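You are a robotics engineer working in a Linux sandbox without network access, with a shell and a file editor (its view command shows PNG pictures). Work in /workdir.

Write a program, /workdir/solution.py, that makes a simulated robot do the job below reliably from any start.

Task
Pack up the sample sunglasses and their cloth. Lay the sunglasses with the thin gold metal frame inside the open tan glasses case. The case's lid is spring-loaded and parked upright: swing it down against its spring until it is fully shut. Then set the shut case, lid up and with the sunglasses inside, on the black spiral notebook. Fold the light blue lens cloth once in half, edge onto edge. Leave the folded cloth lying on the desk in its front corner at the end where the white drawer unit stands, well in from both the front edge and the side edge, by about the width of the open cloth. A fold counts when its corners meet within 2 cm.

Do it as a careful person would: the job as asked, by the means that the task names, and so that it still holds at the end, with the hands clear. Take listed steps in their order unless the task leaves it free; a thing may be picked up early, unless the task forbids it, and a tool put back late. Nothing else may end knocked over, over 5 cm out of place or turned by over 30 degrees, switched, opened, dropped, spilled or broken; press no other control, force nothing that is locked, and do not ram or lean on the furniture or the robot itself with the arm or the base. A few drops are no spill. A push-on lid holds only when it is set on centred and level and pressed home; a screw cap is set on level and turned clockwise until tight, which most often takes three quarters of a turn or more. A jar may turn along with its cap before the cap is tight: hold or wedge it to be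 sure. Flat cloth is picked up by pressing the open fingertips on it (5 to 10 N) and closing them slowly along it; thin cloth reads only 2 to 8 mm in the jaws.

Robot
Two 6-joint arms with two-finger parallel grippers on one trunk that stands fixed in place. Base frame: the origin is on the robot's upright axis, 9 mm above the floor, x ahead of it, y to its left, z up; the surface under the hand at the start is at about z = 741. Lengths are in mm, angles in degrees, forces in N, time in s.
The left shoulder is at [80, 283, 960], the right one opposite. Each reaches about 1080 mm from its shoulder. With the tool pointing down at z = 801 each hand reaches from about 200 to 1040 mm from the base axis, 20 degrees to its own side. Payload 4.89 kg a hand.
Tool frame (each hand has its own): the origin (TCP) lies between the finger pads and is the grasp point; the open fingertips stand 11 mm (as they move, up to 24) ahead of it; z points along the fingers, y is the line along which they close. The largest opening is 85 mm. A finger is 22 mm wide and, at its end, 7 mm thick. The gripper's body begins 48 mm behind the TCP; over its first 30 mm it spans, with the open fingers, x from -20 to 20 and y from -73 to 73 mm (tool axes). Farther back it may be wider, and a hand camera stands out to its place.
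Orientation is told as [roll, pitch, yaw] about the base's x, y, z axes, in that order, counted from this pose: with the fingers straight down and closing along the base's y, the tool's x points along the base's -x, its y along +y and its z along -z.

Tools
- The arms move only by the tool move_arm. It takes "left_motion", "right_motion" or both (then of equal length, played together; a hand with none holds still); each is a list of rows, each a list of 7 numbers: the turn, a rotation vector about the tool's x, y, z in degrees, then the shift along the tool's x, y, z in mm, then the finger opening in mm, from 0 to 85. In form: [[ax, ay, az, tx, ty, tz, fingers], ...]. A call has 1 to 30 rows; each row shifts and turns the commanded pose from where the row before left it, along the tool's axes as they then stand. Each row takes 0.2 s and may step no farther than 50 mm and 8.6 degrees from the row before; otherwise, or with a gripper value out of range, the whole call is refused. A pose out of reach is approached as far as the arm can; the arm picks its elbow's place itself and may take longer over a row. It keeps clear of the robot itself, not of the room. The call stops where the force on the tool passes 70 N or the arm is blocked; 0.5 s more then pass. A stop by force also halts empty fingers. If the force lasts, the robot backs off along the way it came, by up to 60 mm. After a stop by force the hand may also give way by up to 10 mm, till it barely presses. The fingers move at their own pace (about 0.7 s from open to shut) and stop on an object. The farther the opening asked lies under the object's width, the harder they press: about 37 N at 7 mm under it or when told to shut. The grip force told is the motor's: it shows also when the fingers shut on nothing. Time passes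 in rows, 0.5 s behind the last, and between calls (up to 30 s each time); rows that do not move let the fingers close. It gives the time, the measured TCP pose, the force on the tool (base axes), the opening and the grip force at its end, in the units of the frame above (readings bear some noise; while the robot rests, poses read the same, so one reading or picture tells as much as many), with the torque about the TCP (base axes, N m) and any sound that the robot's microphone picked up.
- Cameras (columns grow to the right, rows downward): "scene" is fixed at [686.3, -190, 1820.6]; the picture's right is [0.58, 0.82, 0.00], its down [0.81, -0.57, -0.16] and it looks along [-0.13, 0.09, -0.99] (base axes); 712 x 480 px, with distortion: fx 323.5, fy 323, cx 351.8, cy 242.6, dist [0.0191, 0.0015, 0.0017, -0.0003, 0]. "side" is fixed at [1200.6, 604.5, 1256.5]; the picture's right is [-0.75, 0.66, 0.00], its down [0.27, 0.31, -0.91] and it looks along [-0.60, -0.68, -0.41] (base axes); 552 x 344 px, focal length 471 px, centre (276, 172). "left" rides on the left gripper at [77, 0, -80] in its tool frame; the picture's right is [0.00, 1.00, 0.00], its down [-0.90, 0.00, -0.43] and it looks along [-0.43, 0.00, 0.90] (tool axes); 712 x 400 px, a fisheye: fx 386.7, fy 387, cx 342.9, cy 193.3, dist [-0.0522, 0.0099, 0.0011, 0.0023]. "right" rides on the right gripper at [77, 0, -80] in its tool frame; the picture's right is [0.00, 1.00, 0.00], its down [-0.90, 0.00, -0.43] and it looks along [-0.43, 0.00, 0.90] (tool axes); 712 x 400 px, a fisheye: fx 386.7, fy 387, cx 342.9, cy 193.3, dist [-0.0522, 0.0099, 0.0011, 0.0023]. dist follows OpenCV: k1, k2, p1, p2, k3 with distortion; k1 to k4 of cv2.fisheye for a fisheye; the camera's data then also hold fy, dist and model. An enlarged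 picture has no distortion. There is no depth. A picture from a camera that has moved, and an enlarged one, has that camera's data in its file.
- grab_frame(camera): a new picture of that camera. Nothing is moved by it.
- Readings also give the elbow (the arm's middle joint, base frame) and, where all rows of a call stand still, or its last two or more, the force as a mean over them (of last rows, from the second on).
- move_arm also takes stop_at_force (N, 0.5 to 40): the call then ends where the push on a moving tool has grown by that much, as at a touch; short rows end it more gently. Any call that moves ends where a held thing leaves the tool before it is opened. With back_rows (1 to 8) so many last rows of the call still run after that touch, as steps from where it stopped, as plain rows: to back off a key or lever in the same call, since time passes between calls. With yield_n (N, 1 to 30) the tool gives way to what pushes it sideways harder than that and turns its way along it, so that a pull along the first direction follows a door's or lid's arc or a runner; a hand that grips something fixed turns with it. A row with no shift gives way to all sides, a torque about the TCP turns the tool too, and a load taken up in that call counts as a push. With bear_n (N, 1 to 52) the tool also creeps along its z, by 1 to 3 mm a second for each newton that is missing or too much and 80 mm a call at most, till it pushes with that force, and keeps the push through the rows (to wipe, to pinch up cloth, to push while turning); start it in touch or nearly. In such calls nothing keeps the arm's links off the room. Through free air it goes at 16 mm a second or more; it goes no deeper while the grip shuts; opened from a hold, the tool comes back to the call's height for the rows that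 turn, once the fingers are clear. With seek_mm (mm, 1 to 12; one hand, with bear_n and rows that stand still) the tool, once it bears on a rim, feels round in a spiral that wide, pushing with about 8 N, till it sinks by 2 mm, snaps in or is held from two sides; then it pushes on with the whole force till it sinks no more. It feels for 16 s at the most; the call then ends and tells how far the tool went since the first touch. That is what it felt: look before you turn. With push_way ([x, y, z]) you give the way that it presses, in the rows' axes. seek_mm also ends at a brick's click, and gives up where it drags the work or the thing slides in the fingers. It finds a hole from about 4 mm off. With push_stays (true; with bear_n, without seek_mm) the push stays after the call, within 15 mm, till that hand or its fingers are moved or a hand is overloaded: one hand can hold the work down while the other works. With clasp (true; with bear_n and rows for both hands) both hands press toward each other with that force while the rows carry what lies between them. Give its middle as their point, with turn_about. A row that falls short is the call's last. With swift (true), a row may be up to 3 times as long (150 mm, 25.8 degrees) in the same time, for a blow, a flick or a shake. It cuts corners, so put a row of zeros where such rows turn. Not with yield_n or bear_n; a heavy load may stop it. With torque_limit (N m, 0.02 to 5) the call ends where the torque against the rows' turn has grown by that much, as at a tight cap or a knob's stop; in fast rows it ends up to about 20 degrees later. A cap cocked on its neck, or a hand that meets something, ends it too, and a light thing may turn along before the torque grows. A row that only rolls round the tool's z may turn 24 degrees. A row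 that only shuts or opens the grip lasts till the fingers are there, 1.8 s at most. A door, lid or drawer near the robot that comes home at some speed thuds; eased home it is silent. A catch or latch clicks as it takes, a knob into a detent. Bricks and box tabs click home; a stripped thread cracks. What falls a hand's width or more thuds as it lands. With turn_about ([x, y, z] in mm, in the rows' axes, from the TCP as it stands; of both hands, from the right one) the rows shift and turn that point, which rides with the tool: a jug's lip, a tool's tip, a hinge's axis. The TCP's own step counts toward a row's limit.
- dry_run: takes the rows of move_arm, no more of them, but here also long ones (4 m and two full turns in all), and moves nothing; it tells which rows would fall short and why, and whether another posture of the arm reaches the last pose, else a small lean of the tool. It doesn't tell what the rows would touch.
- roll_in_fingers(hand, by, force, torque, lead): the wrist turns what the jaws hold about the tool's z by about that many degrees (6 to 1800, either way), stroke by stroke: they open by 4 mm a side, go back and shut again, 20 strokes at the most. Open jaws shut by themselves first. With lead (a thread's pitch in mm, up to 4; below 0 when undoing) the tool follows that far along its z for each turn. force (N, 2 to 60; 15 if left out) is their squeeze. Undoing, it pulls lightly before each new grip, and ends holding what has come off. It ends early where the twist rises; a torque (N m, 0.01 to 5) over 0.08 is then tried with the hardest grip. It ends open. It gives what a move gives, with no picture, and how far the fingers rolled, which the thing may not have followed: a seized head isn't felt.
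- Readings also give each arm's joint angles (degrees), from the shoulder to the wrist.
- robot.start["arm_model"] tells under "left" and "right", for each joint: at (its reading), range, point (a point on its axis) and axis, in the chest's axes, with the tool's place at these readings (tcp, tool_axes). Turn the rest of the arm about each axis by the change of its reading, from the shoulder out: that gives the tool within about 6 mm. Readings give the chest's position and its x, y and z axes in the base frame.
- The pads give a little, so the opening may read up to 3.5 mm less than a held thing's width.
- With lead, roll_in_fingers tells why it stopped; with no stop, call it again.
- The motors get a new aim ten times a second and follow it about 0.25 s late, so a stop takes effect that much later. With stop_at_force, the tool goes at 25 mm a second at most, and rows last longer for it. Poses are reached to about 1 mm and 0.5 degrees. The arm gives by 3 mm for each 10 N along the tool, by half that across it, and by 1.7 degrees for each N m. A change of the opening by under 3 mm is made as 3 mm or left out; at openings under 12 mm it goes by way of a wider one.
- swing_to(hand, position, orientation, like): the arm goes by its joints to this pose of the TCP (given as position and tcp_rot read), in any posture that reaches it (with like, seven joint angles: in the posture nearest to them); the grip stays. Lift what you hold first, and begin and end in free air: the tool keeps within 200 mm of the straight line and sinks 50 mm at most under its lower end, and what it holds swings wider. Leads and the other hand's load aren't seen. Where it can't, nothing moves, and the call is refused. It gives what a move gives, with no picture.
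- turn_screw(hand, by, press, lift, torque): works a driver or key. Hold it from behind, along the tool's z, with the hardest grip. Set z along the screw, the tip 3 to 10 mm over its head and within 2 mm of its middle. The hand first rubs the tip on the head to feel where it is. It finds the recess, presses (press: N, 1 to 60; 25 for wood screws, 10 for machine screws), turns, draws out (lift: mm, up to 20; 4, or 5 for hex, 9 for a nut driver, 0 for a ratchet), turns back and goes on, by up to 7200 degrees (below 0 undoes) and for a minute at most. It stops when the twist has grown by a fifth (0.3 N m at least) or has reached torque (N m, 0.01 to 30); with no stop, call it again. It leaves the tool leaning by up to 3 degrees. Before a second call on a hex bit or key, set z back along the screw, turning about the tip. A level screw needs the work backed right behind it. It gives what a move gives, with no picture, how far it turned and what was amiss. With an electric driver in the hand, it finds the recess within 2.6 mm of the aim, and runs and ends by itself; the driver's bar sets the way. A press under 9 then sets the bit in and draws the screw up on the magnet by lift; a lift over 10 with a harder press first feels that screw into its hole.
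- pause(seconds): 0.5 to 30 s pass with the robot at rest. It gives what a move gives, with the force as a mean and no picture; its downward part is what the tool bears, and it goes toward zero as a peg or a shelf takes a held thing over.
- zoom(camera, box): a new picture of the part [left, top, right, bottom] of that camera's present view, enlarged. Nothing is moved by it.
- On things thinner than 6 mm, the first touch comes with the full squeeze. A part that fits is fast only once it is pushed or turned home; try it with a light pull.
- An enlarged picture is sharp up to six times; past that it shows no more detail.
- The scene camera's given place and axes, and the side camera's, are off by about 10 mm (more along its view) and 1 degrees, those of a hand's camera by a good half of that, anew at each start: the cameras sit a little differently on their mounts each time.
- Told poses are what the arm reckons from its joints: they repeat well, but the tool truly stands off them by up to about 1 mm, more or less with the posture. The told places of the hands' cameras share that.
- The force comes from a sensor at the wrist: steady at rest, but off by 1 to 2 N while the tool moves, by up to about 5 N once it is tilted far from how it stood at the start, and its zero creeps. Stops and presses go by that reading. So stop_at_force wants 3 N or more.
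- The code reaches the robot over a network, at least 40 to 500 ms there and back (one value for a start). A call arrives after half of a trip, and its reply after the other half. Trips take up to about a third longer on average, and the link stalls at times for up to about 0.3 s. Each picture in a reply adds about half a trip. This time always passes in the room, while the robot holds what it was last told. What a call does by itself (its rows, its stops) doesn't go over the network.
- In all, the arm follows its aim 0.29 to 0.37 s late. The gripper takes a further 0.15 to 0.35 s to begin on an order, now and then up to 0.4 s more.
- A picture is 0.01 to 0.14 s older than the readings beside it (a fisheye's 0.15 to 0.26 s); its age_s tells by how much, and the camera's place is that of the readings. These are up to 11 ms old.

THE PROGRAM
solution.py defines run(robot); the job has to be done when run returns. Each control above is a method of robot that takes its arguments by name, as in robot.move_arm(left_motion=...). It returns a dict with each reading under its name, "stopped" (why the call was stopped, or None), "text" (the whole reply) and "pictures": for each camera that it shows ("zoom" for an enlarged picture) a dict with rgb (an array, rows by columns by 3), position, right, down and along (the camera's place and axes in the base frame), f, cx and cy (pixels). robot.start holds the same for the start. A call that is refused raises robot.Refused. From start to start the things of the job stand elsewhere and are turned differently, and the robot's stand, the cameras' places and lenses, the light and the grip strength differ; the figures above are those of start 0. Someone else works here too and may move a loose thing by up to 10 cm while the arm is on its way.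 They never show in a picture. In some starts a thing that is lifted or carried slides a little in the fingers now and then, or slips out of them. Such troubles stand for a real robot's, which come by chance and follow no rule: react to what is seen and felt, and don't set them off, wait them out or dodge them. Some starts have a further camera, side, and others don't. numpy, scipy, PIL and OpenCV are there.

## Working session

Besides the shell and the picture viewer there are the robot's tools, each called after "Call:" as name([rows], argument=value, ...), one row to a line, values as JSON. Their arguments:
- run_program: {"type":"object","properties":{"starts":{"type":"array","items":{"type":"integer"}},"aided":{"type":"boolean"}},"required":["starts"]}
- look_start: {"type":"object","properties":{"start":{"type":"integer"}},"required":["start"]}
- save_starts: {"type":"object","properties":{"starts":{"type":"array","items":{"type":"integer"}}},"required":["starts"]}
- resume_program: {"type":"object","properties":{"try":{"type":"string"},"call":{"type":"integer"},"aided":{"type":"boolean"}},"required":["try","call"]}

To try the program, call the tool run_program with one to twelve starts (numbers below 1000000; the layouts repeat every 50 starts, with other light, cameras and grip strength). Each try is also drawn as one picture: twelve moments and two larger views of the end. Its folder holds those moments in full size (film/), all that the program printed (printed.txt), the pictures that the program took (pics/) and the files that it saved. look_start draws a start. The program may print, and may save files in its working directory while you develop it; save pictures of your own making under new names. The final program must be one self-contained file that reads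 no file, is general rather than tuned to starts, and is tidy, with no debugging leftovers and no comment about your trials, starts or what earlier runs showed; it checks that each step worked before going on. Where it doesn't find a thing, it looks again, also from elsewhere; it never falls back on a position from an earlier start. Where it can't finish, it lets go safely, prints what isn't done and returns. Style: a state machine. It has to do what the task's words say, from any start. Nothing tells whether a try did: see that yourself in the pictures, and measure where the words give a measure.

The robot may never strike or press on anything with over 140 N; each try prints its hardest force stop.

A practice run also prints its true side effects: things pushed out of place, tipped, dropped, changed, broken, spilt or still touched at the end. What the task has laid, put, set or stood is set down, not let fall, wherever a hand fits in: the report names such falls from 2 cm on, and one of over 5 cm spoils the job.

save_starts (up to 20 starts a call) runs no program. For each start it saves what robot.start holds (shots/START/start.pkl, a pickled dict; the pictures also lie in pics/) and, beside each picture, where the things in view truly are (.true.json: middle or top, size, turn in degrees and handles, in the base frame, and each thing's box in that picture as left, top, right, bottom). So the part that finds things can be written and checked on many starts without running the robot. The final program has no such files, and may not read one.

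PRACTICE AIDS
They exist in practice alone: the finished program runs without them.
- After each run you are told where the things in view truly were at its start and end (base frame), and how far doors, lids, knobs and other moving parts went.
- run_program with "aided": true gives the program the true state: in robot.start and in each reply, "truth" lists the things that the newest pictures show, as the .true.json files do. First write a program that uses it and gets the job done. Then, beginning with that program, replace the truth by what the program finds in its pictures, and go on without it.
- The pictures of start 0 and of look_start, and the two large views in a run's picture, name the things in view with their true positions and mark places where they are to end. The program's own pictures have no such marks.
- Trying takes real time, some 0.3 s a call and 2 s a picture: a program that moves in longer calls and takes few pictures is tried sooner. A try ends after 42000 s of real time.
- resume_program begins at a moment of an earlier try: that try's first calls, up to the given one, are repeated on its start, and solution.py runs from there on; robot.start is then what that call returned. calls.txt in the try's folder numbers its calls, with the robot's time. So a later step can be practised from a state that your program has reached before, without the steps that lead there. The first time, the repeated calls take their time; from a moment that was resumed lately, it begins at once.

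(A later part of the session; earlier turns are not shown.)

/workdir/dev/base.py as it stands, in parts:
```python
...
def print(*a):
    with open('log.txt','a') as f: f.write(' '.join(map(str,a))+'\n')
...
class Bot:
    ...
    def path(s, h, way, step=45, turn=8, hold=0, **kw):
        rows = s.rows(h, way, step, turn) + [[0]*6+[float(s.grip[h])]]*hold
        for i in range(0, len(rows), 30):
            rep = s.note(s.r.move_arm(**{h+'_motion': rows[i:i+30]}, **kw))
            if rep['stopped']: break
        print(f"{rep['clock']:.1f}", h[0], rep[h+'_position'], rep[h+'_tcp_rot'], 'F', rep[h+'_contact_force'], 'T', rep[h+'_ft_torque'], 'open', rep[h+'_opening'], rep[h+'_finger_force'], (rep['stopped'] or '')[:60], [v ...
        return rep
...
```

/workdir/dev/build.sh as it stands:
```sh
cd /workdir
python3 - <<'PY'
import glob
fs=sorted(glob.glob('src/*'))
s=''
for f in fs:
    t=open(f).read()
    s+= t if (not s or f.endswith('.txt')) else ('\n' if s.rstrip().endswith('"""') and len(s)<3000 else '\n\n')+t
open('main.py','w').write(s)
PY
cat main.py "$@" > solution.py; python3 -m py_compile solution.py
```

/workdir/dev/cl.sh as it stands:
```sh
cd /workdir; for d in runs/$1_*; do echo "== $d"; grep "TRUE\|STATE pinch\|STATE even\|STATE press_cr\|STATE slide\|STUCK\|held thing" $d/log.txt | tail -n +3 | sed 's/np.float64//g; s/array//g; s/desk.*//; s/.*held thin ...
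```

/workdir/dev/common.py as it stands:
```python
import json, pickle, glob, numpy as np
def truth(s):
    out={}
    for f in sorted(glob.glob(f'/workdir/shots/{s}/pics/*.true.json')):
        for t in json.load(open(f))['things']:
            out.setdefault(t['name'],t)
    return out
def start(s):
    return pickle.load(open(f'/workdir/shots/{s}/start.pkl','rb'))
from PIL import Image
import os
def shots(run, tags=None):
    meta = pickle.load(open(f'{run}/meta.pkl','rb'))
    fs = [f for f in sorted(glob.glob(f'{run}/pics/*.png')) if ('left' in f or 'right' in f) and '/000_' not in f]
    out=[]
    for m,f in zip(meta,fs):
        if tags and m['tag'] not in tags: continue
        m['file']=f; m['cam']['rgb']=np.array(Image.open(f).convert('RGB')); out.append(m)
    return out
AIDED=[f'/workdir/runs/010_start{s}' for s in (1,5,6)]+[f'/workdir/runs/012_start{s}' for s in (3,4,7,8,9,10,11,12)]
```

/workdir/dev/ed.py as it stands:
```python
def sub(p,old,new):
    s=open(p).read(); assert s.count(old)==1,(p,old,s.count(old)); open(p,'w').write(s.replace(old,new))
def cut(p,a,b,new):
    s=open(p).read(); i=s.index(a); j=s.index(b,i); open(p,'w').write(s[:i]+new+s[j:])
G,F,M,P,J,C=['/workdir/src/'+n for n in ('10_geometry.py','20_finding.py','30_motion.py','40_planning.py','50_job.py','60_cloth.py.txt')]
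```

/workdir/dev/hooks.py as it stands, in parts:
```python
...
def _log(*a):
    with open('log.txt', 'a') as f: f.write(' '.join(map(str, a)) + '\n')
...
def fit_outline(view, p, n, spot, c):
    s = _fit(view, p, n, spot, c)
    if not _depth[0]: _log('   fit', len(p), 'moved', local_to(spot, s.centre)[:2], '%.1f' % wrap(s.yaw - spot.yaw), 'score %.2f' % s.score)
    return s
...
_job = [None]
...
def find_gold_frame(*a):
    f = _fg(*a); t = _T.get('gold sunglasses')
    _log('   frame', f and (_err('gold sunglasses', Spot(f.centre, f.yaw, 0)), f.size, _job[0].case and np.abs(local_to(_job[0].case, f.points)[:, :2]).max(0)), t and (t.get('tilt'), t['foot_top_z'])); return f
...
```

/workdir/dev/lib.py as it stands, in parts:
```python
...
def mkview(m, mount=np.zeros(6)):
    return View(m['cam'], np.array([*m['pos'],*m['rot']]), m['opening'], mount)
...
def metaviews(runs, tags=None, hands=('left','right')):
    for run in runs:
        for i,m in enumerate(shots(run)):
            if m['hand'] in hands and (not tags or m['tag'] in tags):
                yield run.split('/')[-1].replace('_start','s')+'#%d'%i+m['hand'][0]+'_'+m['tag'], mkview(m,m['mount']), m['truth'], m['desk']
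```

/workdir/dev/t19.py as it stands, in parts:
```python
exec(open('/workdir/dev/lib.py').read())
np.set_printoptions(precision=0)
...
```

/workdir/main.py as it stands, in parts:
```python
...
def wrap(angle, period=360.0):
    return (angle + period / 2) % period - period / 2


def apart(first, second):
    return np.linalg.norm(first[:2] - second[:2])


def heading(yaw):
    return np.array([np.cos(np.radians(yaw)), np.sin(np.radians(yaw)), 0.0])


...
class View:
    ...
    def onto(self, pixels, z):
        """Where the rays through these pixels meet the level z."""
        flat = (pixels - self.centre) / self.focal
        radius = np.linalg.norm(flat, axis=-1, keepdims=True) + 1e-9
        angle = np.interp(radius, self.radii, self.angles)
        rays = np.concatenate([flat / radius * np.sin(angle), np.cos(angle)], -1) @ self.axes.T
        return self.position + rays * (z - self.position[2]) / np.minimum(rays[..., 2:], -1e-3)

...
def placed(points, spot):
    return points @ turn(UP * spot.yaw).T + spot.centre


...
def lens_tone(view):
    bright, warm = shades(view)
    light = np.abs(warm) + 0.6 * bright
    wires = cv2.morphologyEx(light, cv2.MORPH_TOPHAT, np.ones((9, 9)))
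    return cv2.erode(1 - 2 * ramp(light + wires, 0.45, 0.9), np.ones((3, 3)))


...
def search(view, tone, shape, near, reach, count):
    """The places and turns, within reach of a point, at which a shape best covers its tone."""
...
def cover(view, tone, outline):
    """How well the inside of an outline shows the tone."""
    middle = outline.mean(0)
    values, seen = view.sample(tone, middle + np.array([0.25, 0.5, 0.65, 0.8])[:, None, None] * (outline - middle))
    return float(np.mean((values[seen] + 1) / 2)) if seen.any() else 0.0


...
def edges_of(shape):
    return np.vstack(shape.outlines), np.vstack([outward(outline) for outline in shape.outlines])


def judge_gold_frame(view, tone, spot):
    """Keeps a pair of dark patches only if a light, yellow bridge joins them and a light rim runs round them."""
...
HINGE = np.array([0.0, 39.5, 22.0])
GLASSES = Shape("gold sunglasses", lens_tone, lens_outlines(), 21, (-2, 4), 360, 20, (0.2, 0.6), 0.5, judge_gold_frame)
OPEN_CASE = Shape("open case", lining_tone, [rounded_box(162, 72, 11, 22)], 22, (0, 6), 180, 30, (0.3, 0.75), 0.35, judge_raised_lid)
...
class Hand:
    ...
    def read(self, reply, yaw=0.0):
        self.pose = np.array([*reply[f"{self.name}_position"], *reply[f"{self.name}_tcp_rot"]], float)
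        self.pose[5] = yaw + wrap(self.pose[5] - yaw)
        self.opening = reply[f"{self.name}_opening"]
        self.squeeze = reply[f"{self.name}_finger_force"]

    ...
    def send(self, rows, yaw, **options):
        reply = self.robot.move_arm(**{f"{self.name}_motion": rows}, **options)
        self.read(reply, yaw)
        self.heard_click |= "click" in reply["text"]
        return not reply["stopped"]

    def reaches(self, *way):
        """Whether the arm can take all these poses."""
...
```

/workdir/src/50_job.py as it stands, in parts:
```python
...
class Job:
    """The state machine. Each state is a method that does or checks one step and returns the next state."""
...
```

```bash
cd /workdir && python3 - <<'E'
exec(open('dev/ed.py').read())
sub(M,'''        self.read(reply, yaw)
        self.heard_click |= "click" in reply["text"]
''','''        self.heard_click |= "click" in reply["text"]
        jaws_unsettled = "left the tool" in (reply["stopped"] or "")
        self.read(self.robot.pause(seconds=1) if jaws_unsettled else reply, yaw)
''')
E
ls runs/039_start125; for d in runs/039_* runs/037_*; do echo $d; grep -m1 "find gold" $d/log.txt; grep "find gold" $d/log.txt | sed -n '3p;4p'; grep "find notebook" $d/log.txt; done 2>/dev/null | cut -c1-90 | head -150
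```

```text
calls.txt
film
film.png
log.txt
meta.pkl
pics
printed.txt
solution.py
runs/039_start100
   find gold sunglasses None
   find gold sunglasses [585.1 129.  746. ] 158.4 score 0.84 
   find gold sunglasses [585.9 129.  746. ] 158.3 score 0.99 
   find notebook [521.9 -15.3 746. ] 170.0 score 0.89 
   find notebook [522. -19. 746.] 170.2 score 0.89 
   find notebook [522.4 -22.3 746. ] 170.1 score 0.53 
   find notebook [521.6 -18.7 746. ] 170.1 score 0.91 
   find notebook [521.8 -18.7 746. ] 170.1 score 0.90 
runs/039_start103
   find gold sunglasses [346.3 315.7 748.7] -121.5 score 0.94 
   find gold sunglasses [345.2 313.6 748.7] -121.2 score 0.93 
   find gold sunglasses [345.2 313.  748.7] -121.9 score 0.84 
   find notebook [453.8 -17.4 748.7] 164.0 score 0.92 
   find notebook [453.3 -22.4 750.6] 163.7 score 0.80 
   find notebook [453.  -25.  750.6] 163.8 score 0.61 
   find notebook [453.3 -22.3 750.6] 163.5 score 0.86 
   find notebook [453.3 -22.1 750.6] 163.7 score 0.80 
runs/039_start107
   find gold sunglasses [452.  368.7 743.8] -150.3 score 1.00 
   find gold sunglasses [452.  367.9 743.8] -150.8 score 0.89 
   find gold sunglasses [451.8 367.5 743.8] -150.3 score 0.91 
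   find notebook [410.1 -25.3 743.8] 95.6 score 0.66 
   find notebook [411.2 -26.7 743.5] 95.6 score 0.95 
   find notebook [410.3 -33.8 743.5] 95.9 score 0.76 
   find notebook [411.3 -26.6 743.5] 95.6 score 0.89 
   find notebook [411.1 -26.8 743.5] 95.6 score 0.94 
runs/039_start113
   find gold sunglasses [385.  271.4 749.8] -159.4 score 0.99 
   find gold sunglasses [383.1 270.2 749.8] -160.1 score 0.89 
   find gold sunglasses [382.3 270.  749.8] -160.6 score 0.86 
   find notebook [509.5  14.4 749.8] 173.0 score 0.90 
   find notebook [509.8  12.8 752.8] 173.5 score 0.90 
   find notebook [509.9  11.5 752.8] 172.9 score 0.62 
   find notebook [509.7  12.8 752.8] 173.5 score 0.84 
   find notebook [509.7  13.1 752.8] 173.4 score 0.91 
runs/039_start120
   find gold sunglasses [546.8 242.  751.3] 2.2 score 0.96 
   find gold sunglasses [546.7 242.5 751.3] 2.2 score 0.94 
   find gold sunglasses [546.3 243.  751.3] 1.9 score 0.89 
   find notebook [478.3  61.1 751.3] 44.7 score 0.97 
   find notebook [479.9  58.6 750.9] 44.7 score 0.92 
   find notebook [481.3  52.4 750.9] 44.7 score 0.63 
   find notebook [480.2  58.4 750.9] 44.9 score 0.87 
   find notebook [480.   58.5 750.9] 44.8 score 0.92 
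runs/039_start125
   find gold sunglasses [491.6 150.2 747.7] -179.3 score 0.67 
   find gold sunglasses [490.5 149.7 747.7] -179.4 score 0.91 
   find gold sunglasses [491.  149.4 747.7] -179.8 score 0.91 
   find notebook [399.8  26.8 747.7] -2.9 score 0.77 
   find notebook [398.5  25.9 748.7] -3.1 score 0.94 
   find notebook [399.1  24.2 748.7] -3.6 score 0.57 
   find notebook [398.6  26.  748.7] -3.2 score 0.92 
   find notebook [398.7  25.8 748.7] -3.0 score 0.91 
runs/039_start136
   find gold sunglasses [501.6 256.4 748.9] 82.3 score 0.93 
   find gold sunglasses [500.6 255.4 748.9] 82.8 score 0.96 
   find gold sunglasses [500.3 256.1 748.9] 82.9 score 0.84 
   find notebook [471.3  57.  748.9] 168.6 score 0.96 
   find notebook [470.9  54.8 751.4] 168.6 score 0.89 
   find notebook [471.9  55.4 751.4] 167.8 score 0.75 
   find notebook [470.7  54.6 751.4] 168.5 score 0.89 
   find notebook [470.8  54.1 751.4] 168.5 score 0.89 
runs/039_start7000
   find gold sunglasses None
   find gold sunglasses None
   find gold sunglasses None
   find notebook [522.5 -15.  746.9] 170.1 score 0.92 
   find notebook [522.5 -18.6 746.9] 170.1 score 0.90 
   find notebook [521.6 -22.  746.9] 170.3 score 0.57 
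   find notebook [522.3 -18.7 746.9] 170.0 score 0.89 
   find notebook [522.3 -18.7 746.9] 170.2 score 0.86 
runs/037_start10019
   find gold sunglasses [437.1 250.4 744.8] -73.6 score 0.86 
   find gold sunglasses [437.3 251.3 744.8] -72.7 score 0.94 
   find gold sunglasses [437.2 253.4 744.8] -72.8 score 0.94 
   find notebook [421.6 -19.7 744.8] 31.6 score 0.79 
   find notebook [422.6 -23.7 745.2] 31.6 score 0.88 
   find notebook [423.9 -30.  745.2] 31.4 score 0.73 
   find notebook [422.8 -24.  745.2] 31.6 score 0.84 
   find notebook [422.6 -23.9 745.2] 31.6 score 0.80 
runs/037_start1015
   find gold sunglasses [371.5 270.8 745.7] 38.2 score 0.90 
   find gold sunglasses [370.4 269.8 745.7] 38.1 score 0.94 
   find gold sunglasses [369.5 269.8 745.7] 38.5 score 0.87 
   find notebook [510.5 -36.1 745.7] 161.0 score 0.88 
   find notebook [514.2 -38.  746.8] 161.0 score 0.90 
   find notebook [514.1 -37.8 746.8] 161.1 score 0.72 
   find notebook [514.  -37.9 746.8] 161.0 score 0.83 
   find notebook [514.  -37.8 746.8] 161.1 score 0.85 
runs/037_start2022
   find gold sunglasses [375.4 377.7 753.4] -93.4 score 0.91 
   find gold sunglasses [375.3 377.1 753.4] -94.0 score 0.94 
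   find gold sunglasses [375.4 377.1 753.4] -94.5 score 0.87 
   find notebook [461.   67.8 753.4] 166.8 score 0.95 
   find notebook [460.3  68.3 755.6] 166.7 score 0.86 
   find notebook [460.8  67.  755.6] 166.1 score 0.76 
   find notebook [460.4  68.3 755.6] 166.7 score 0.85 
   find notebook [460.1  68.1 755.6] 166.7 score 0.87 
runs/037_start3024
   find gold sunglasses [350.6 159.5 747.1] 109.8 score 0.83 
   find gold sunglasses [348.6 161.2 747.1] 110.0 score 0.94 
   find gold sunglasses [348.5 161.6 747.1] 109.7 score 0.91 
   find notebook [541.1 112.  747.1] 96.9 score 0.88 
   find notebook [541.2 109.2 748.1] 96.4 score 0.91 
   find notebook [541.9 102.1 748.1] 96.7 score 0.80 
   find notebook [541.2 109.5 748.1] 96.5 score 0.90 
   find notebook [541.4 109.3 748.1] 96.4 score 0.86 
runs/037_start4028
   find gold sunglasses [288.8 281.3 742.6] 131.1 score 0.65 
   find gold sunglasses [288.4 281.5 742.6] 130.2 score 0.91 
   find gold sunglasses [289.  280.8 742.6] 129.9 score 0.92 
   find notebook [339.  -34.2 742.6] 1.2 score 0.68 
   find notebook [337.5 -31.3 744.2] 1.2 score 0.86 
   find notebook [338.  -33.  744.2] 1.1 score 0.62 
   find notebook [337.4 -31.5 744.2] 1.3 score 0.79 
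   find notebook [337.7 -31.7 744.2] 1.3 score 0.84 
runs/037_start5032
   find gold sunglasses [370.9 507.2 748.6] -156.6 score 0.97 
   find gold sunglasses [371.5 506.5 748.6] -157.1 score 0.90 
   find gold sunglasses [371.4 506.4 748.6] -157.3 score 0.91 
   find notebook [467.1  74.5 748.6] 84.0 score 0.82 
   find notebook [467.   73.  750.2] 84.4 score 0.91 
   find notebook [466.1  64.9 750.2] 84.9 score 0.83 
   find notebook [466.9  73.1 750.2] 84.4 score 0.89 
   find notebook [466.2  73.  750.2] 84.6 score 0.83 
runs/037_start6034
   find gold sunglasses [346.6 376.  747. ] -120.5 score 1.00 
   find gold sunglasses [346.9 375.5 747. ] -119.6 score 0.93 
   find gold sunglasses [346.9 375.  747. ] -120.2 score 0.89 
   find notebook [477.7 107.2 747. ] 9.4 score 0.82 
   find notebook [477.3 106.  748. ] 9.5 score 0.90 
   find notebook [477.9  97.7 748. ] 8.9 score 0.68 
   find notebook [477. 106. 748.] 9.3 score 0.92 
   find notebook [477.3 105.6 748. ] 9.2 score 0.96 
runs/037_start7000
   find gold sunglasses None
   find gold sunglasses [585.3 129.1 746.5] 158.2 score 0.53 
   find gold sunglasses [586.3 128.9 746.5] 158.3 score 0.97 
   find notebook [522.6 -14.6 746.5] 170.4 score 0.97 
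runs/037_start8011
   find gold sunglasses [321.8 489.7 762.1] -9.9 score 1.00 
   find gold sunglasses [319.8 492.4 762.1] -9.4 score 1.00 
   find gold sunglasses [319.2 493.6 762.1] -9.2 score 0.97 
   find notebook [439.7 134.7 762.1] 125.4 score 0.94 
   find notebook [438.8 131.9 759.8] 125.3 score 0.89 
   find notebook [442.3 128.  759.8] 125.4 score 0.57 
   find notebook [439.1 132.1 759.8] 125.3 score 0.84 
   find notebook [438.6 132.  759.8] 125.4 score 0.82 
runs/037_start9036
```

```bash
cd /workdir && sed 's/np.float64//g' runs/039_start7000/log.txt | cut -c1-150 | sed -n '18,75p'; ls runs/039_start7000/pics | head -60 | tr '\n' ' '; cat dev/lib.py dev/mont.py
```

```text
   find gold sunglasses None
   find open case [568.  251.2 746.9] -164.8 score 1.00 
   find notebook [522.5 -15.  746.9] 170.1 score 0.92 
STATE check_open_case desk 746.9 None 
  34.5 l [618.0, 250.5, 967.4] [-0.1, 16.9, -0.2] F [-0.1, 0.2, -1.2] open 85.1 0.0  
   pic 7
   find open case [567.9 250.9 746.9] -164.8 score 1.00 
STATE take_glasses desk 746.9 100 
  37.5 l [460.4, 340.0, 1087.9] [0.1, 17.3, 0.0] F [0.3, 0.1, -1.4] open 85.1 0.1  
   pic 8
   find gold sunglasses None
  40.7 l [461.8, 89.8, 1088.8] [-0.2, 17.1, 0.3] F [0.2, -0.5, -1.2] open 85.1 0.1  
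   pic 9
   find gold sunglasses None
  45.1 l [460.9, 590.4, 1088.2] [-0.2, 16.8, -0.1] F [0.2, -0.3, -1.4] open 85.1 0.0  
   pic 10
   find gold sunglasses None
  48.7 l [670.3, 339.3, 1086.3] [0.4, 17.1, 0.0] F [0.0, -0.4, -1.3] open 85.1 0.0  
   pic 11
   find gold sunglasses None
  51.8 l [670.5, 90.6, 1088.4] [-0.1, 16.8, -0.1] F [0.0, -0.3, -1.3] open 85.1 0.0  
   pic 12
   find gold sunglasses [586.9 128.  746.9] 157.7 score 1.00 
  54.4 l [636.5, 127.9, 967.7] [-0.1, 17.1, -0.2] F [0.3, -0.6, -1.3] open 85.1 0.0  
   pic 13
   find gold sunglasses [586.6 128.8 746.9] 158.3 score 1.00 
  57.9 l [623.5, 114.5, 898.2] [0.3, 12.2, -21.2] F [0.6, -0.6, -0.5] open 54.3 0.0  
   pic 14
   find gold sunglasses [586.5 128.6 746.9] 158.4 score 0.96 
  63.2 l [623.5, 113.2, 811.9] [-0.3, 11.7, -21.8] F [0.3, 0.1, -0.7] open 54.3 0.0 {'stop_at_force': 6} 
   pic 15
   find gold sunglasses [586.3 128.2 746.9] 158.3 score 0.95 
  64.7 l [623.1, 113.4, 812.0] [-0.2, 12.2, -21.7] F [0.1, -0.1, -1.1] open 54.3 0.0  
  70.4 l [614.6, 117.0, 768.1] [0.2, 12.2, -21.6] F [0.3, 0.3, 0.0] open 54.3 0.0 {'stop_at_force': 3} stopped in row 25 (left hand): the force on the
   cal (array([ 1.9, -0.6,  7.5,  0.4, -0. , -0.3]), (746.9203370169051), 236) true z None
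   cal (array([-6.4,  2.7,  7.8,  0.1, -0.1,  0.4]), (746.9177614003681), 237) true z None
  73.0 l [615.0, 116.8, 772.8] [0.2, 11.7, -21.6] F [0.3, -0.7, -0.8] open 54.3 0.0  
  80.2 l [615.0, 116.8, 772.9] [0.2, 11.7, -21.7] F [0.4, -0.5, -0.5] open 35.5 5.1  
  82.3 l [615.0, 116.8, 773.0] [0.2, 11.7, -21.7] F [0.2, -0.2, -0.4] open 35.5 19.9  
  85.0 l [611.7, 101.8, 809.5] [0.2, 11.7, -21.7] F [0.4, -0.7, -1.4] open 35.5 20.3  
STATE lay_glasses desk 746.9 100 Hold(yaw=(-21.69374587012635), roll=0, pitch=12, lens=1, away=-1)
  92.2 l [698.5, 305.4, 809.1] [-10.3, 12.1, 15.1] F [-0.4, 0.8, -0.4] open 35.5 20.0  
  94.8 l [602.3, 270.3, 809.4] [-10.3, 12.1, 15.1] F [-0.5, 0.7, -0.6] open 35.5 20.2  
   pic 16
   fit 62 moved [ 1.2 -0.5] -0.3 score 0.98
  96.2 l [600.1, 269.0, 806.0] [-9.9, 11.7, 15.1] F [-0.5, 0.8, -0.4] open 35.5 19.7  
  100.6 l [595.1, 262.3, 776.7] [-9.5, 12.1, 14.7] F [-0.1, -0.1, 0.9] open 35.5 20.1 {'stop_at_force': 3} stopped in row 18 (left hand): the force on
STATE free_left_hand desk 746.9 100 
  102.5 l [595.1, 262.3, 776.7] [-9.9, 12.4, 14.7] F [-0.4, -0.2, 0.0] open 45.2 0.2  
  104.6 l [600.7, 270.4, 809.7] [-9.9, 12.4, 14.7] F [-0.5, 0.3, -0.6] open 45.2 0.0  
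  106.0 l [608.7, 280.3, 858.4] [-9.9, 12.4, 14.7] F [-0.8, 0.6, -1.0] open 45.2 0.0  
STATE check_open_case desk 746.9 100 
  107.2 l [609.0, 280.4, 897.1] [-9.9, 12.4, 14.7] F [-0.7, 0.4, -0.7] open 45.2 0.0  
  109.1 l [617.3, 251.5, 967.8] [0.1, 16.9, 0.3] F [-0.2, -0.1, -1.3] open 85.1 0.0  
   pic 17
   find open case [567.7 253.5 746.9] -163.8 score 1.00 
   frame ('[568.5 253.7 746.9] 19.6 score 0.00 ', array([143. ,  40.1]), array([72.5, 22.5])) None
STATE shut_lid desk 746.9 100 
000_left.json 000_left.png 000_right.json 000_right.png 000_scene.json 000_scene.png 000_side.json 000_side.png 002_right.json 002_right.png 005_right.json 005_right.png 007_right.json 007_right.png 011_left.json 011_left.png 014_left.json 014_left.png 016_left.json 016_left.png 017_left.json 017_left.png 020_left.json 020_left.png 023_left.json 023_left.png 025_left.json 025_left.png 028_left.json 028_left.png 030_left.json 030_left.png 033_left.json 033_left.png 035_left.json 035_left.png 041_left.json 041_left.png 044_left.json 044_left.png 058_left.json 058_left.png 068_left.json 068_left.png 071_left.json 071_left.png 083_left.json 083_left.png 085_left.json 085_left.png 090_left.json 090_left.png 092_left.json 092_left.png 101_right.json 101_right.png 108_left.json 108_left.png 110_left.json 110_left.png import sys, glob, time
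sys.path.insert(0,'/workdir/dev')
from common import *
from mont import mont
exec(compile(open('/workdir/main.py').read(), '/workdir/main.py', 'exec'))
np.set_printoptions(precision=2, suppress=True, linewidth=200)
def mkview(m, mount=np.zeros(6)):
    return View(m['cam'], np.array([*m['pos'],*m['rot']]), m['opening'], mount)
def startviews(S=range(40), hands=('left','right')):
    for s in S:
        st=start(s); T=truth(s)
        for h in hands:
            v=View(st['pictures'][h], np.array([*st[h+'_position'],*st[h+'_tcp_rot']]), 85, np.zeros(6))
            yield f'{s}{h[0]}', v, T, T['notebook']['foot_top_z'][0]
def runviews(tags=None, runs=AIDED, hands=('left','right')):
    cal=pickle.load(open('/workdir/dev/cal.pkl','rb'))
    for run in runs:
        for m in shots(run,tags):
            if m['hand'] not in hands: continue
            mount,z=cal[run,m['hand']]
            yield run.split('start')[-1]+m['hand'][0]+'_'+m['tag'], mkview(m,mount), m['truth'], z
def metaviews(runs, tags=None, hands=('left','right')):
    for run in runs:
        for i,m in enumerate(shots(run)):
            if m['hand'] in hands and (not tags or m['tag'] in tags):
                yield run.split('/')[-1].replace('_start','s')+'#%d'%i+m['hand'][0]+'_'+m['tag'], mkview(m,m['mount']), m['truth'], m['desk']
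import sys
from PIL import Image, ImageDraw
def mont(files, out, cols=3, w=640):
    ims=[Image.open(f).convert('RGB') if isinstance(f,str) else Image.fromarray(f) for f in files]
    ims=[m.resize((w,int(m.height*w/m.width)),Image.LANCZOS) for m in ims]
    h=max(m.height for m in ims); rows=(len(ims)+cols-1)//cols
    W=Image.new('RGB',(w*cols,h*rows))
    for i,m in enumerate(ims):
        if isinstance(files[i],str): ImageDraw.Draw(m).text((3,3),'/'.join(files[i].split('/')[-3:]),fill=(255,255,0))
        W.paste(m,(w*(i%cols),h*(i//cols)))
    W.save(out)
if __name__=='__main__':
    mont(sys.argv[3:], '/workdir/dev/m.png', int(sys.argv[1]), int(sys.argv[2]))
```

```bash
cd /workdir && python3 dev/mont.py 3 520 runs/039_start7000/pics/0{17,20,23,25,30,33}_left.png
```

```text
(no output)
```

View /workdir/dev/m.png

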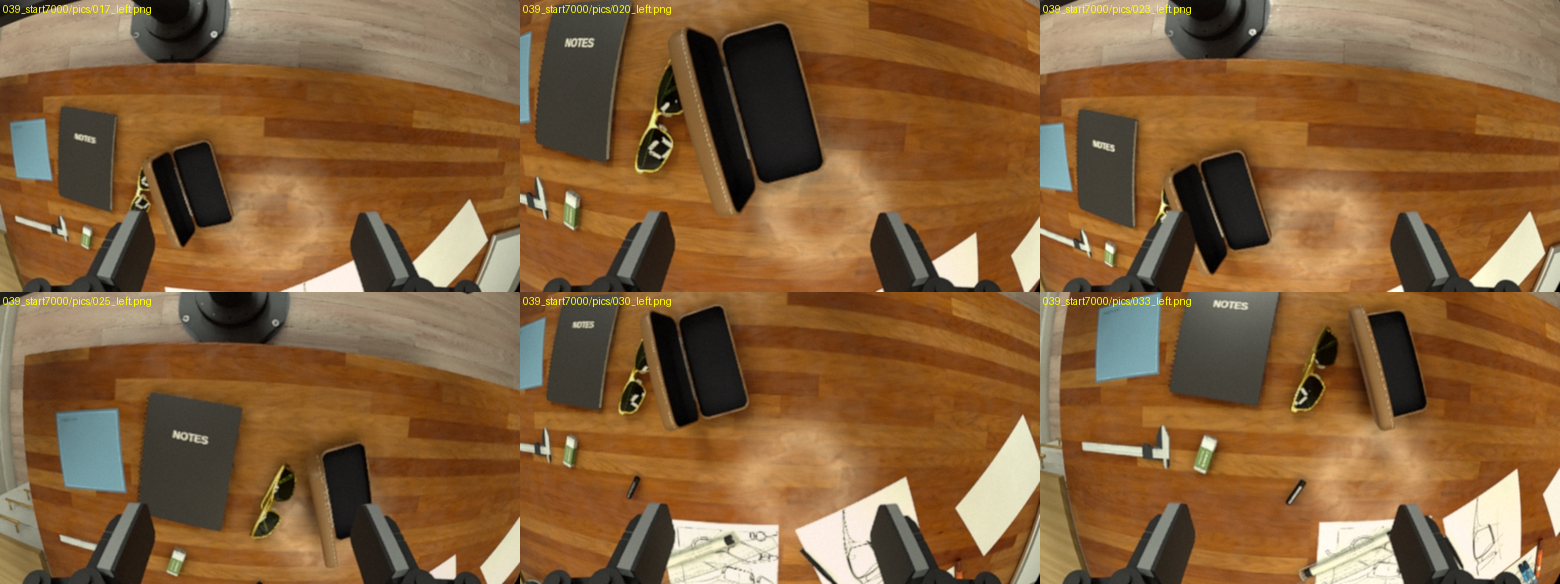

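```bash
cd /workdir && bash dev/build.sh dev/hooks.py && cat dev/common.py && cat > dev/t20.py <<'E'
exec(open('/workdir/dev/lib.py').read())
V=list(metaviews(['runs/039_start7000']))
for i in (6,7,9,11,12):
    n,v,T,z=V[i]
    near=np.array([500,150,z])
    tone=lens_tone(v).astype(np.float32)
    print(n)
    for rough in search(v,tone,GLASSES,near,300,6):
        out=[]
        for flip in (0,180):
            s=fit_outline(v,*edges_of(GLASSES),rough._replace(yaw=rough.yaw+flip),20)
            cov=min(cover(v,tone,placed(o,s)) for o in GLASSES.outlines)
            out.append((round(s.score,2),round(cov,2),round(judge_gold_frame(v,tone,s._replace(score=1)).score,2)))
        print('  ',rough.centre,rough.yaw,[tuple(map(float,o)) for o in out])
    t=time.time();f=find_gold_frame(v,near,300); print('  frame',f and (f.centre,f.yaw,f.size),time.time()-t)
E
python3 dev/t20.py
```

```text
import json, pickle, glob, numpy as np
def truth(s):
    out={}
    for f in sorted(glob.glob(f'/workdir/shots/{s}/pics/*.true.json')):
        for t in json.load(open(f))['things']:
            out.setdefault(t['name'],t)
    return out
def start(s):
    return pickle.load(open(f'/workdir/shots/{s}/start.pkl','rb'))
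from PIL import Image
import os
def shots(run, tags=None):
    meta = pickle.load(open(f'{run}/meta.pkl','rb'))
    fs = [f for f in sorted(glob.glob(f'{run}/pics/*.png')) if ('left' in f or 'right' in f) and '/000_' not in f]
    out=[]
    for m,f in zip(meta,fs):
        if tags and m['tag'] not in tags: continue
        m['file']=f; m['cam']['rgb']=np.array(Image.open(f).convert('RGB')); out.append(m)
    return out
AIDED=[f'/workdir/runs/010_start{s}' for s in (1,5,6)]+[f'/workdir/runs/012_start{s}' for s in (3,4,7,8,9,10,11,12)]
039s7000#6l_survey
   [512.   210.   746.89] 108 [(0.37, 0.91, 0.0), (0.54, 0.95, 0.0)]
   [635.   243.   746.89] 96 [(0.37, 0.95, 0.0), (0.36, 0.95, 0.0)]
   [617.   222.   746.89] 60 [(0.31, 0.97, 0.0), (0.26, 0.87, 0.0)]
   [629.   201.   746.89] 6 [(0.29, 0.88, 0.0), (0.47, 0.89, 0.1)]
   [434.    18.   746.89] 78 [(0.37, 0.92, 0.0), (0.27, 0.83, 0.0)]
   [563.   192.   746.89] 18 [(0.31, 0.74, 0.0), (0.39, 0.8, 0.0)]
  frame (array([ 708.62, -157.72,  746.89]), np.float64(104.50016784667969), array([131.97,  61.06])) 0.08103108406066895
039s7000#7l_check_open_case
   [584.   126.   746.89] 162 [(0.8, 0.62, 1.0), (0.6, 0.46, 1.0)]
   [614.   204.   746.89] 12 [(0.5, 0.99, 0.0), (0.63, 1.0, 0.0)]
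   [548.   186.   746.89] 18 [(0.54, 1.0, 0.0), (0.61, 1.0, 0.0)]
   [503.   207.   746.89] 96 [(0.36, 0.73, 0.52), (0.34, 0.61, 0.0)]
   [614.   225.   746.89] 54 [(0.4, 0.97, 0.0), (0.33, 0.89, 0.0)]
   [533.   201.   746.89] 48 [(0.4, 0.95, 0.0), (0.34, 0.87, 0.0)]
  frame (array([590.2 , 130.41, 746.89]), np.float64(157.7240982055664), array([138.95,  43.52])) 0.05198264122009277
039s7000#9l_take_glasses
   [584.   129.   746.89] 156 [(0.84, 0.43, 1.0), (0.6, 0.48, 1.0)]
   [434.     9.   746.89] 78 [(0.39, 0.96, 0.0), (0.31, 0.97, 0.0)]
   [554.   222.   746.89] 18 [(0.45, 0.99, 0.0), (0.4, 0.98, 0.0)]
   [470.   -66.   746.89] 168 [(0.41, 0.86, 0.0), (0.24, 0.93, 0.0)]
   [431.   -12.   746.89] 78 [(0.36, 0.97, 0.0), (0.31, 0.96, 0.0)]
   [320.    42.   746.89] 84 [(0.36, 0.9, 0.0), (0.4, 0.84, 0.0)]
  frame (array([584.01, 125.89, 746.89]), np.float64(163.8354949951172), array([144.15,  43.68])) 0.041909217834472656
039s7000#11l_take_glasses
   [587.   126.   746.89] 162 [(0.69, 0.37, 1.0), (0.51, 0.34, 1.0)]
   [500.   207.   746.89] 90 [(0.43, 0.9, 0.29), (0.36, 0.76, 0.0)]
   [641.   243.   746.89] 102 [(0.43, 0.93, 0.0), (0.44, 0.91, 0.26)]
   [521.   195.   746.89] 60 [(0.39, 0.95, 0.0), (0.36, 0.92, 0.0)]
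   [443.    21.   746.89] 78 [(0.13, 0.84, 0.05), (0.15, 0.74, 0.0)]
   [620.   222.   746.89] 60 [(0.23, 0.94, 0.0), (0.3, 0.56, 0.03)]
  frame (array([594.51, 129.63, 746.89]), np.float64(158.31771087646484), array([131.18,  46.92])) 0.04861187934875488
039s7000#12l_take_glasses
   [587.   129.   746.89] 156 [(1.0, 0.62, 1.0), (0.63, 0.61, 0.33)]
   [521.   153.   746.89] 162 [(0.48, 0.0, 1.0), (0.49, 0.0, 1.0)]
   [542.   267.   746.89] 18 [(0.4, 0.99, 0.0), (0.29, 0.98, 0.0)]
   [560.   -81.   746.89] 168 [(0.4, 0.94, 0.0), (0.29, 0.88, 0.0)]
   [581.   279.   746.89] 18 [(0.4, 0.99, 0.0), (0.3, 1.0, 0.0)]
   [593.   243.   746.89] 18 [(0.33, 0.97, 0.0), (0.36, 0.98, 0.0)]
  frame (array([587.4 , 126.7 , 746.89]), np.float64(161.56504821777344), array([141.09,  41.79])) 0.04272866249084473
```

```bash
cd /workdir && cat > dev/t21.py <<'E'
exec(open('/workdir/dev/lib.py').read())
from multiprocessing import Pool
cv2.setNumThreads(1)
def one(run):
    res=[]
    try:
        M=shots(run)
        if not M or M[0]['tag']!='survey' or 'desk' not in M[0]: return res
    except Exception as e: return res
    T=truth(int(run.split('start')[-1])%50)
    g=np.array(T['gold sunglasses']['centre'])
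    for i,m in enumerate(M):
        if m['tag'] not in('survey','check_open_case','take_glasses'): break
        if m['hand']!='left' or not m['mount'].any(): continue
        if i>8 and m['tag']=='check_open_case': break
        v=mkview(m,m['mount']); z=m['desk']
        near=v.onto(v.centre,z); tone=lens_tone(v).astype(np.float32)
        for rough in search(v,tone,GLASSES,near,450 if m['tag']=='survey' else 300,6):
            for flip in (0,180):
                s=fit_outline(v,*edges_of(GLASSES),rough._replace(yaw=rough.yaw+flip),20)
                cov=min(cover(v,tone,placed(o,s)) for o in GLASSES.outlines)
                j=judge_gold_frame(v,tone,s._replace(score=1)).score
                ok=apart(s.centre,g)<10 and abs(wrap(s.yaw-T['gold sunglasses']['yaw'],180))<8
                res.append((run,i,m['tag'],ok,s.score,cov,j,apart(s.centre,g)))
    return res
if __name__=='__main__':
    runs=[r for r in sorted(glob.glob('runs/*')) if os.path.exists(r+'/meta.pkl')]
    R=sum(Pool().map(one,runs),[])
    pickle.dump(R,open('dev/t21.pkl','wb'))
E
nproc; time python3 dev/t21.py; cat > dev/t22.py <<'E'
import pickle,numpy as np
R=pickle.load(open('/workdir/dev/t21.pkl','rb'))
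ramp=lambda v,a,b:np.clip((v-a)/(b-a),0,1)
for a,b in ((0.2,0.6),(0.15,0.5),(0.15,0.45),(0.1,0.4),(0.1,0.3)):
    T={};F={}
    for run,i,tag,ok,s,c,j,d in R:
        D=T if ok else F
        D[run,i,tag]=max(D.get((run,i,tag),(0,0)),(s*ramp(c,a,b)*j,d))
    t=np.array([v[0] for v in T.values()]); tg=np.array([v[0] for k,v in T.items() if k[2]=='take_glasses'])
    bad=sorted([(round(float(v[0]),2),round(float(v[1])),k[0][5:],k[1]) for k,v in F.items() if v[0]>T.get(k,(0,))[0]],reverse=True)[:5]
    print(a,b,len(t),(t<0.5).sum(),np.sort(tg)[:10].round(2),bad)
E
python3 dev/t22.py
```

```text
2
0.2 0.6 257 13 [0.28 0.33 0.34 0.36 0.36 0.39 0.4  0.4  0.49 0.51] [(0.37, 269, '020_start18', 7), (0.27, 220, '020_start16', 7), (0.25, 303, '020_start27', 7), (0.24, 238, '014_start9', 7), (0.24, 172, '037_start3024', 7)]
0.15 0.5 257 10 [0.33 0.34 0.36 0.38 0.4  0.4  0.41 0.42 0.69 0.7 ] [(0.37, 269, '020_start18', 7), (0.27, 220, '020_start16', 7), (0.25, 303, '020_start27', 7), (0.25, 159, '015_start13', 7), (0.24, 238, '014_start9', 7)]
0.15 0.45 257 10 [0.33 0.34 0.36 0.38 0.4  0.4  0.42 0.48 0.8  0.81] [(0.37, 269, '020_start18', 7), (0.27, 220, '020_start16', 7), (0.25, 303, '020_start27', 7), (0.25, 159, '015_start13', 7), (0.24, 238, '014_start9', 7)]
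0.1 0.4 257 9 [0.33 0.34 0.36 0.38 0.4  0.4  0.42 0.59 0.81 0.81] [(0.37, 269, '020_start18', 7), (0.27, 220, '020_start16', 7), (0.25, 303, '020_start27', 7), (0.25, 159, '015_start13', 7), (0.24, 238, '014_start9', 7)]
0.1 0.3 257 9 [0.33 0.34 0.36 0.38 0.4  0.4  0.42 0.66 0.81 0.81] [(0.41, 91, '015_start8', 11), (0.37, 269, '020_start18', 7), (0.27, 220, '020_start16', 7), (0.25, 303, '020_start27', 7), (0.25, 159, '015_start13', 7)]
real	0m37.861s
user	1m7.813s
sys	0m1.458s
```

```bash
cd /workdir && python3 - <<'E'
exec(open('dev/ed.py').read())
sub(F,"360, 20, (0.2, 0.6), 0.5, judge_gold_frame)","360, 20, (0.15, 0.45), 0.5, judge_gold_frame)")
import pickle,numpy as np
R=pickle.load(open('/workdir/dev/t21.pkl','rb'))
ramp=lambda v,a,b:np.clip((v-a)/(b-a),0,1)
T={}
for run,i,tag,ok,s,c,j,d in R:
    if ok: T[run,i,tag]=max(T.get((run,i,tag),(0,)),tuple(round(float(x),2) for x in (s*ramp(c,.15,.45)*j,s,c,j)))
for k,v in sorted(T.items(),key=lambda kv:kv[1])[:16]: print(k,v)
E
```

```text
('runs/039_start107', 7, 'check_open_case') (0.15, 0.69, 0.64, 0.21)
('runs/015_start34', 11, 'take_glasses') (0.33, 0.36, 0.93, 0.9)
('runs/015_start13', 11, 'take_glasses') (0.34, 0.34, 0.75, 1.0)
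('runs/015_start20', 11, 'take_glasses') (0.36, 0.36, 0.79, 1.0)
('runs/015_start8', 11, 'take_glasses') (0.38, 0.38, 0.58, 1.0)
('runs/015_start36', 11, 'take_glasses') (0.4, 0.4, 0.74, 1.0)
('runs/015_start14', 11, 'take_glasses') (0.4, 0.4, 0.79, 1.0)
('runs/015_start26', 11, 'take_glasses') (0.42, 0.42, 0.57, 1.0)
('runs/039_start7000', 11, 'take_glasses') (0.48, 0.66, 0.37, 1.0)
('runs/020_start17', 7, 'check_open_case') (0.48, 0.74, 0.71, 0.64)
('runs/015_start8', 7, 'check_open_case') (0.55, 0.55, 0.68, 1.0)
('runs/039_start120', 7, 'check_open_case') (0.63, 0.63, 0.77, 1.0)
('runs/015_start20', 7, 'check_open_case') (0.63, 0.63, 0.81, 1.0)
('runs/024_start35', 6, 'survey') (0.63, 0.83, 0.38, 1.0)
('runs/015_start25', 6, 'survey') (0.69, 0.69, 0.56, 1.0)
('runs/024_start30', 6, 'survey') (0.71, 0.76, 0.43, 1.0)
```

```bash
cd /workdir && cat > dev/t23.py <<'E'
import sys,re; sys.path.insert(0,'/workdir/dev')
from common import *
n=0
for r in sorted(glob.glob('/workdir/runs/*')):
    if not os.path.exists(r+'/log.txt'): continue
    L=open(r+'/log.txt').read()
    if not L.startswith('STATE survey'): continue
    s=int(r.split('start')[-1])%50
    if s>=40: continue
    T=truth(s); out=[]; n+=1
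    for pat,name,until in (('find gold sunglasses','gold sunglasses','STATE lay_glasses'),('find open case','tan glasses case','STATE take_case'),('find notebook','notebook','END'),('cloth \(array\(','lens cloth','STATE fold_cloth')):
        for m in re.finditer(pat+r' ?\[ *([-\d.]+),? +([-\d.]+)',L.split(until)[0]):
            d=np.hypot(float(m[1])-T[name]['centre'][0],float(m[2])-T[name]['centre'][1])
            if d>16: out.append((name,round(d)))
    if out: print(r,out)
print(n)
E
python3 -W ignore dev/t23.py
```

```text
/workdir/runs/020_start18 [('notebook', 29), ('notebook', 29)]
/workdir/runs/024_start1 [('tan glasses case', 17), ('tan glasses case', 25), ('tan glasses case', 30), ('tan glasses case', 44), ('tan glasses case', 44), ('tan glasses case', 44), ('tan glasses case', 44)]
/workdir/runs/024_start29 [('gold sunglasses', 245), ('gold sunglasses', 242), ('gold sunglasses', 243), ('gold sunglasses', 244), ('gold sunglasses', 312), ('gold sunglasses', 311), ('gold sunglasses', 313), ('gold sunglasses', 313), ('tan glasses case', 27), ('tan glasses case', 51), ('tan glasses case', 76), ('tan glasses case', 76), ('tan glasses case', 100), ('tan glasses case', 124), ('tan glasses case', 149), ('tan glasses case', 149)]
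/workdir/runs/037_start7000 [('gold sunglasses', 34), ('gold sunglasses', 34), ('gold sunglasses', 34), ('tan glasses case', 35), ('tan glasses case', 30)]
76
```

```bash
cd /workdir && grep -n -E "STATE|notebook" runs/020_start18/log.txt | cut -c1-150
```

```text
1:STATE survey desk 750.0 None 
20:   find notebook [458.8   7.  744.5] 91.3 score 0.62 err [-0.1 -1.8 -0.7]
21:STATE check_open_case desk 744.5 None 
26:STATE take_glasses desk 744.5 100 
46:STATE lay_glasses desk 746.1 100 Hold(yaw=np.float64(74.93565364113118), roll=0, pitch=0, lens=-1, away=-1)
55:STATE free_left_hand desk 746.1 100 
59:STATE check_open_case desk 746.1 100 
65:STATE shut_lid desk 746.1 100 
80:STATE check_shut_case desk 746.1 100 
85:   find notebook [458.7   6.6 746.1] 91.8 score 0.81 err [-0.4 -1.7 -0.2]
90:STATE take_case desk 746.1 100 
107:STATE set_case desk 746.1 100 
114:   find notebook [460.3 -22.2 746.1] 93.3 score 0.76 err [-29.3  -2.3   1.3]
121:   find notebook [460.   -1.8 746.1] 91.4 score 0.56 err [-8.9 -2.7 -0.6]
128:   find notebook [459.9 -22.1 746.1] 93.4 score 0.74 err [-29.2  -1.9   1.4]
133:STATE release_case desk 746.1 100 
136:STATE check_shut_case desk 746.1 100 
141:   find notebook [458.9   6.  746.1] 92.0 score 0.75 err [-1.  -1.9 -0. ]
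147:STATE find_corner desk 746.1 100 
153:STATE check_cloth desk 746.1 100 
157:STATE fold_cloth desk 746.1 100 
172:STATE check_cloth desk 746.1 100 
177:STATE check_corners desk 746.1 100 
183:STATE check_cloth desk 746.1 100 
188:STATE check_corners desk 746.1 100 
193:STATE check_shut_case desk 746.1 100 
197:   find notebook [458.8   6.1 746.1] 91.9 score 0.82 err [-0.9 -1.8 -0.1]
```

```bash
cd /workdir && cat > dev/moved.py <<'E'

_seen = Counter(); _rng = [None]
def _shift(s, what):
    if _rng[0] is None: _rng[0] = np.random.default_rng(int(abs(_job[0].left.mount[0]) * 1e4))
    r = _rng[0]; d = heading(r.uniform(0, 360)) * r.choice([20, 40, 60, 80, 100]); a = r.uniform(-15, 15)
    _log('   CORRUPT', what, d, round(a))
    return s._replace(centre=s.centre + d, yaw=s.yaw + a)
_ch = Job.choose_hold
def _ch2(self):
    _seen['ch'] += 1
    if _seen['ch'] == 1: self.glasses = _shift(self.glasses, 'glasses')
    return _ch(self)
Job.choose_hold = _ch2
def _redirect(job, state):
    if state is None: return None
    n = state.__name__; _seen[n] += 1; k = _seen[n]
    if (n, k) in (('take_glasses', 2), ('shut_lid', 1), ('take_case', 1)): job.case = _shift(job.case, 'case')
    if (n, k) == ('take_case', 2): job.notebook = _shift(job.notebook, 'notebook')
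    if (n, k) == ('pinch_cloth', 1): job.cloth = _shift(job.cloth, 'cloth')
    return state
E
bash dev/build.sh dev/hooks.py dev/moved.py
```

```text
(no output)
```

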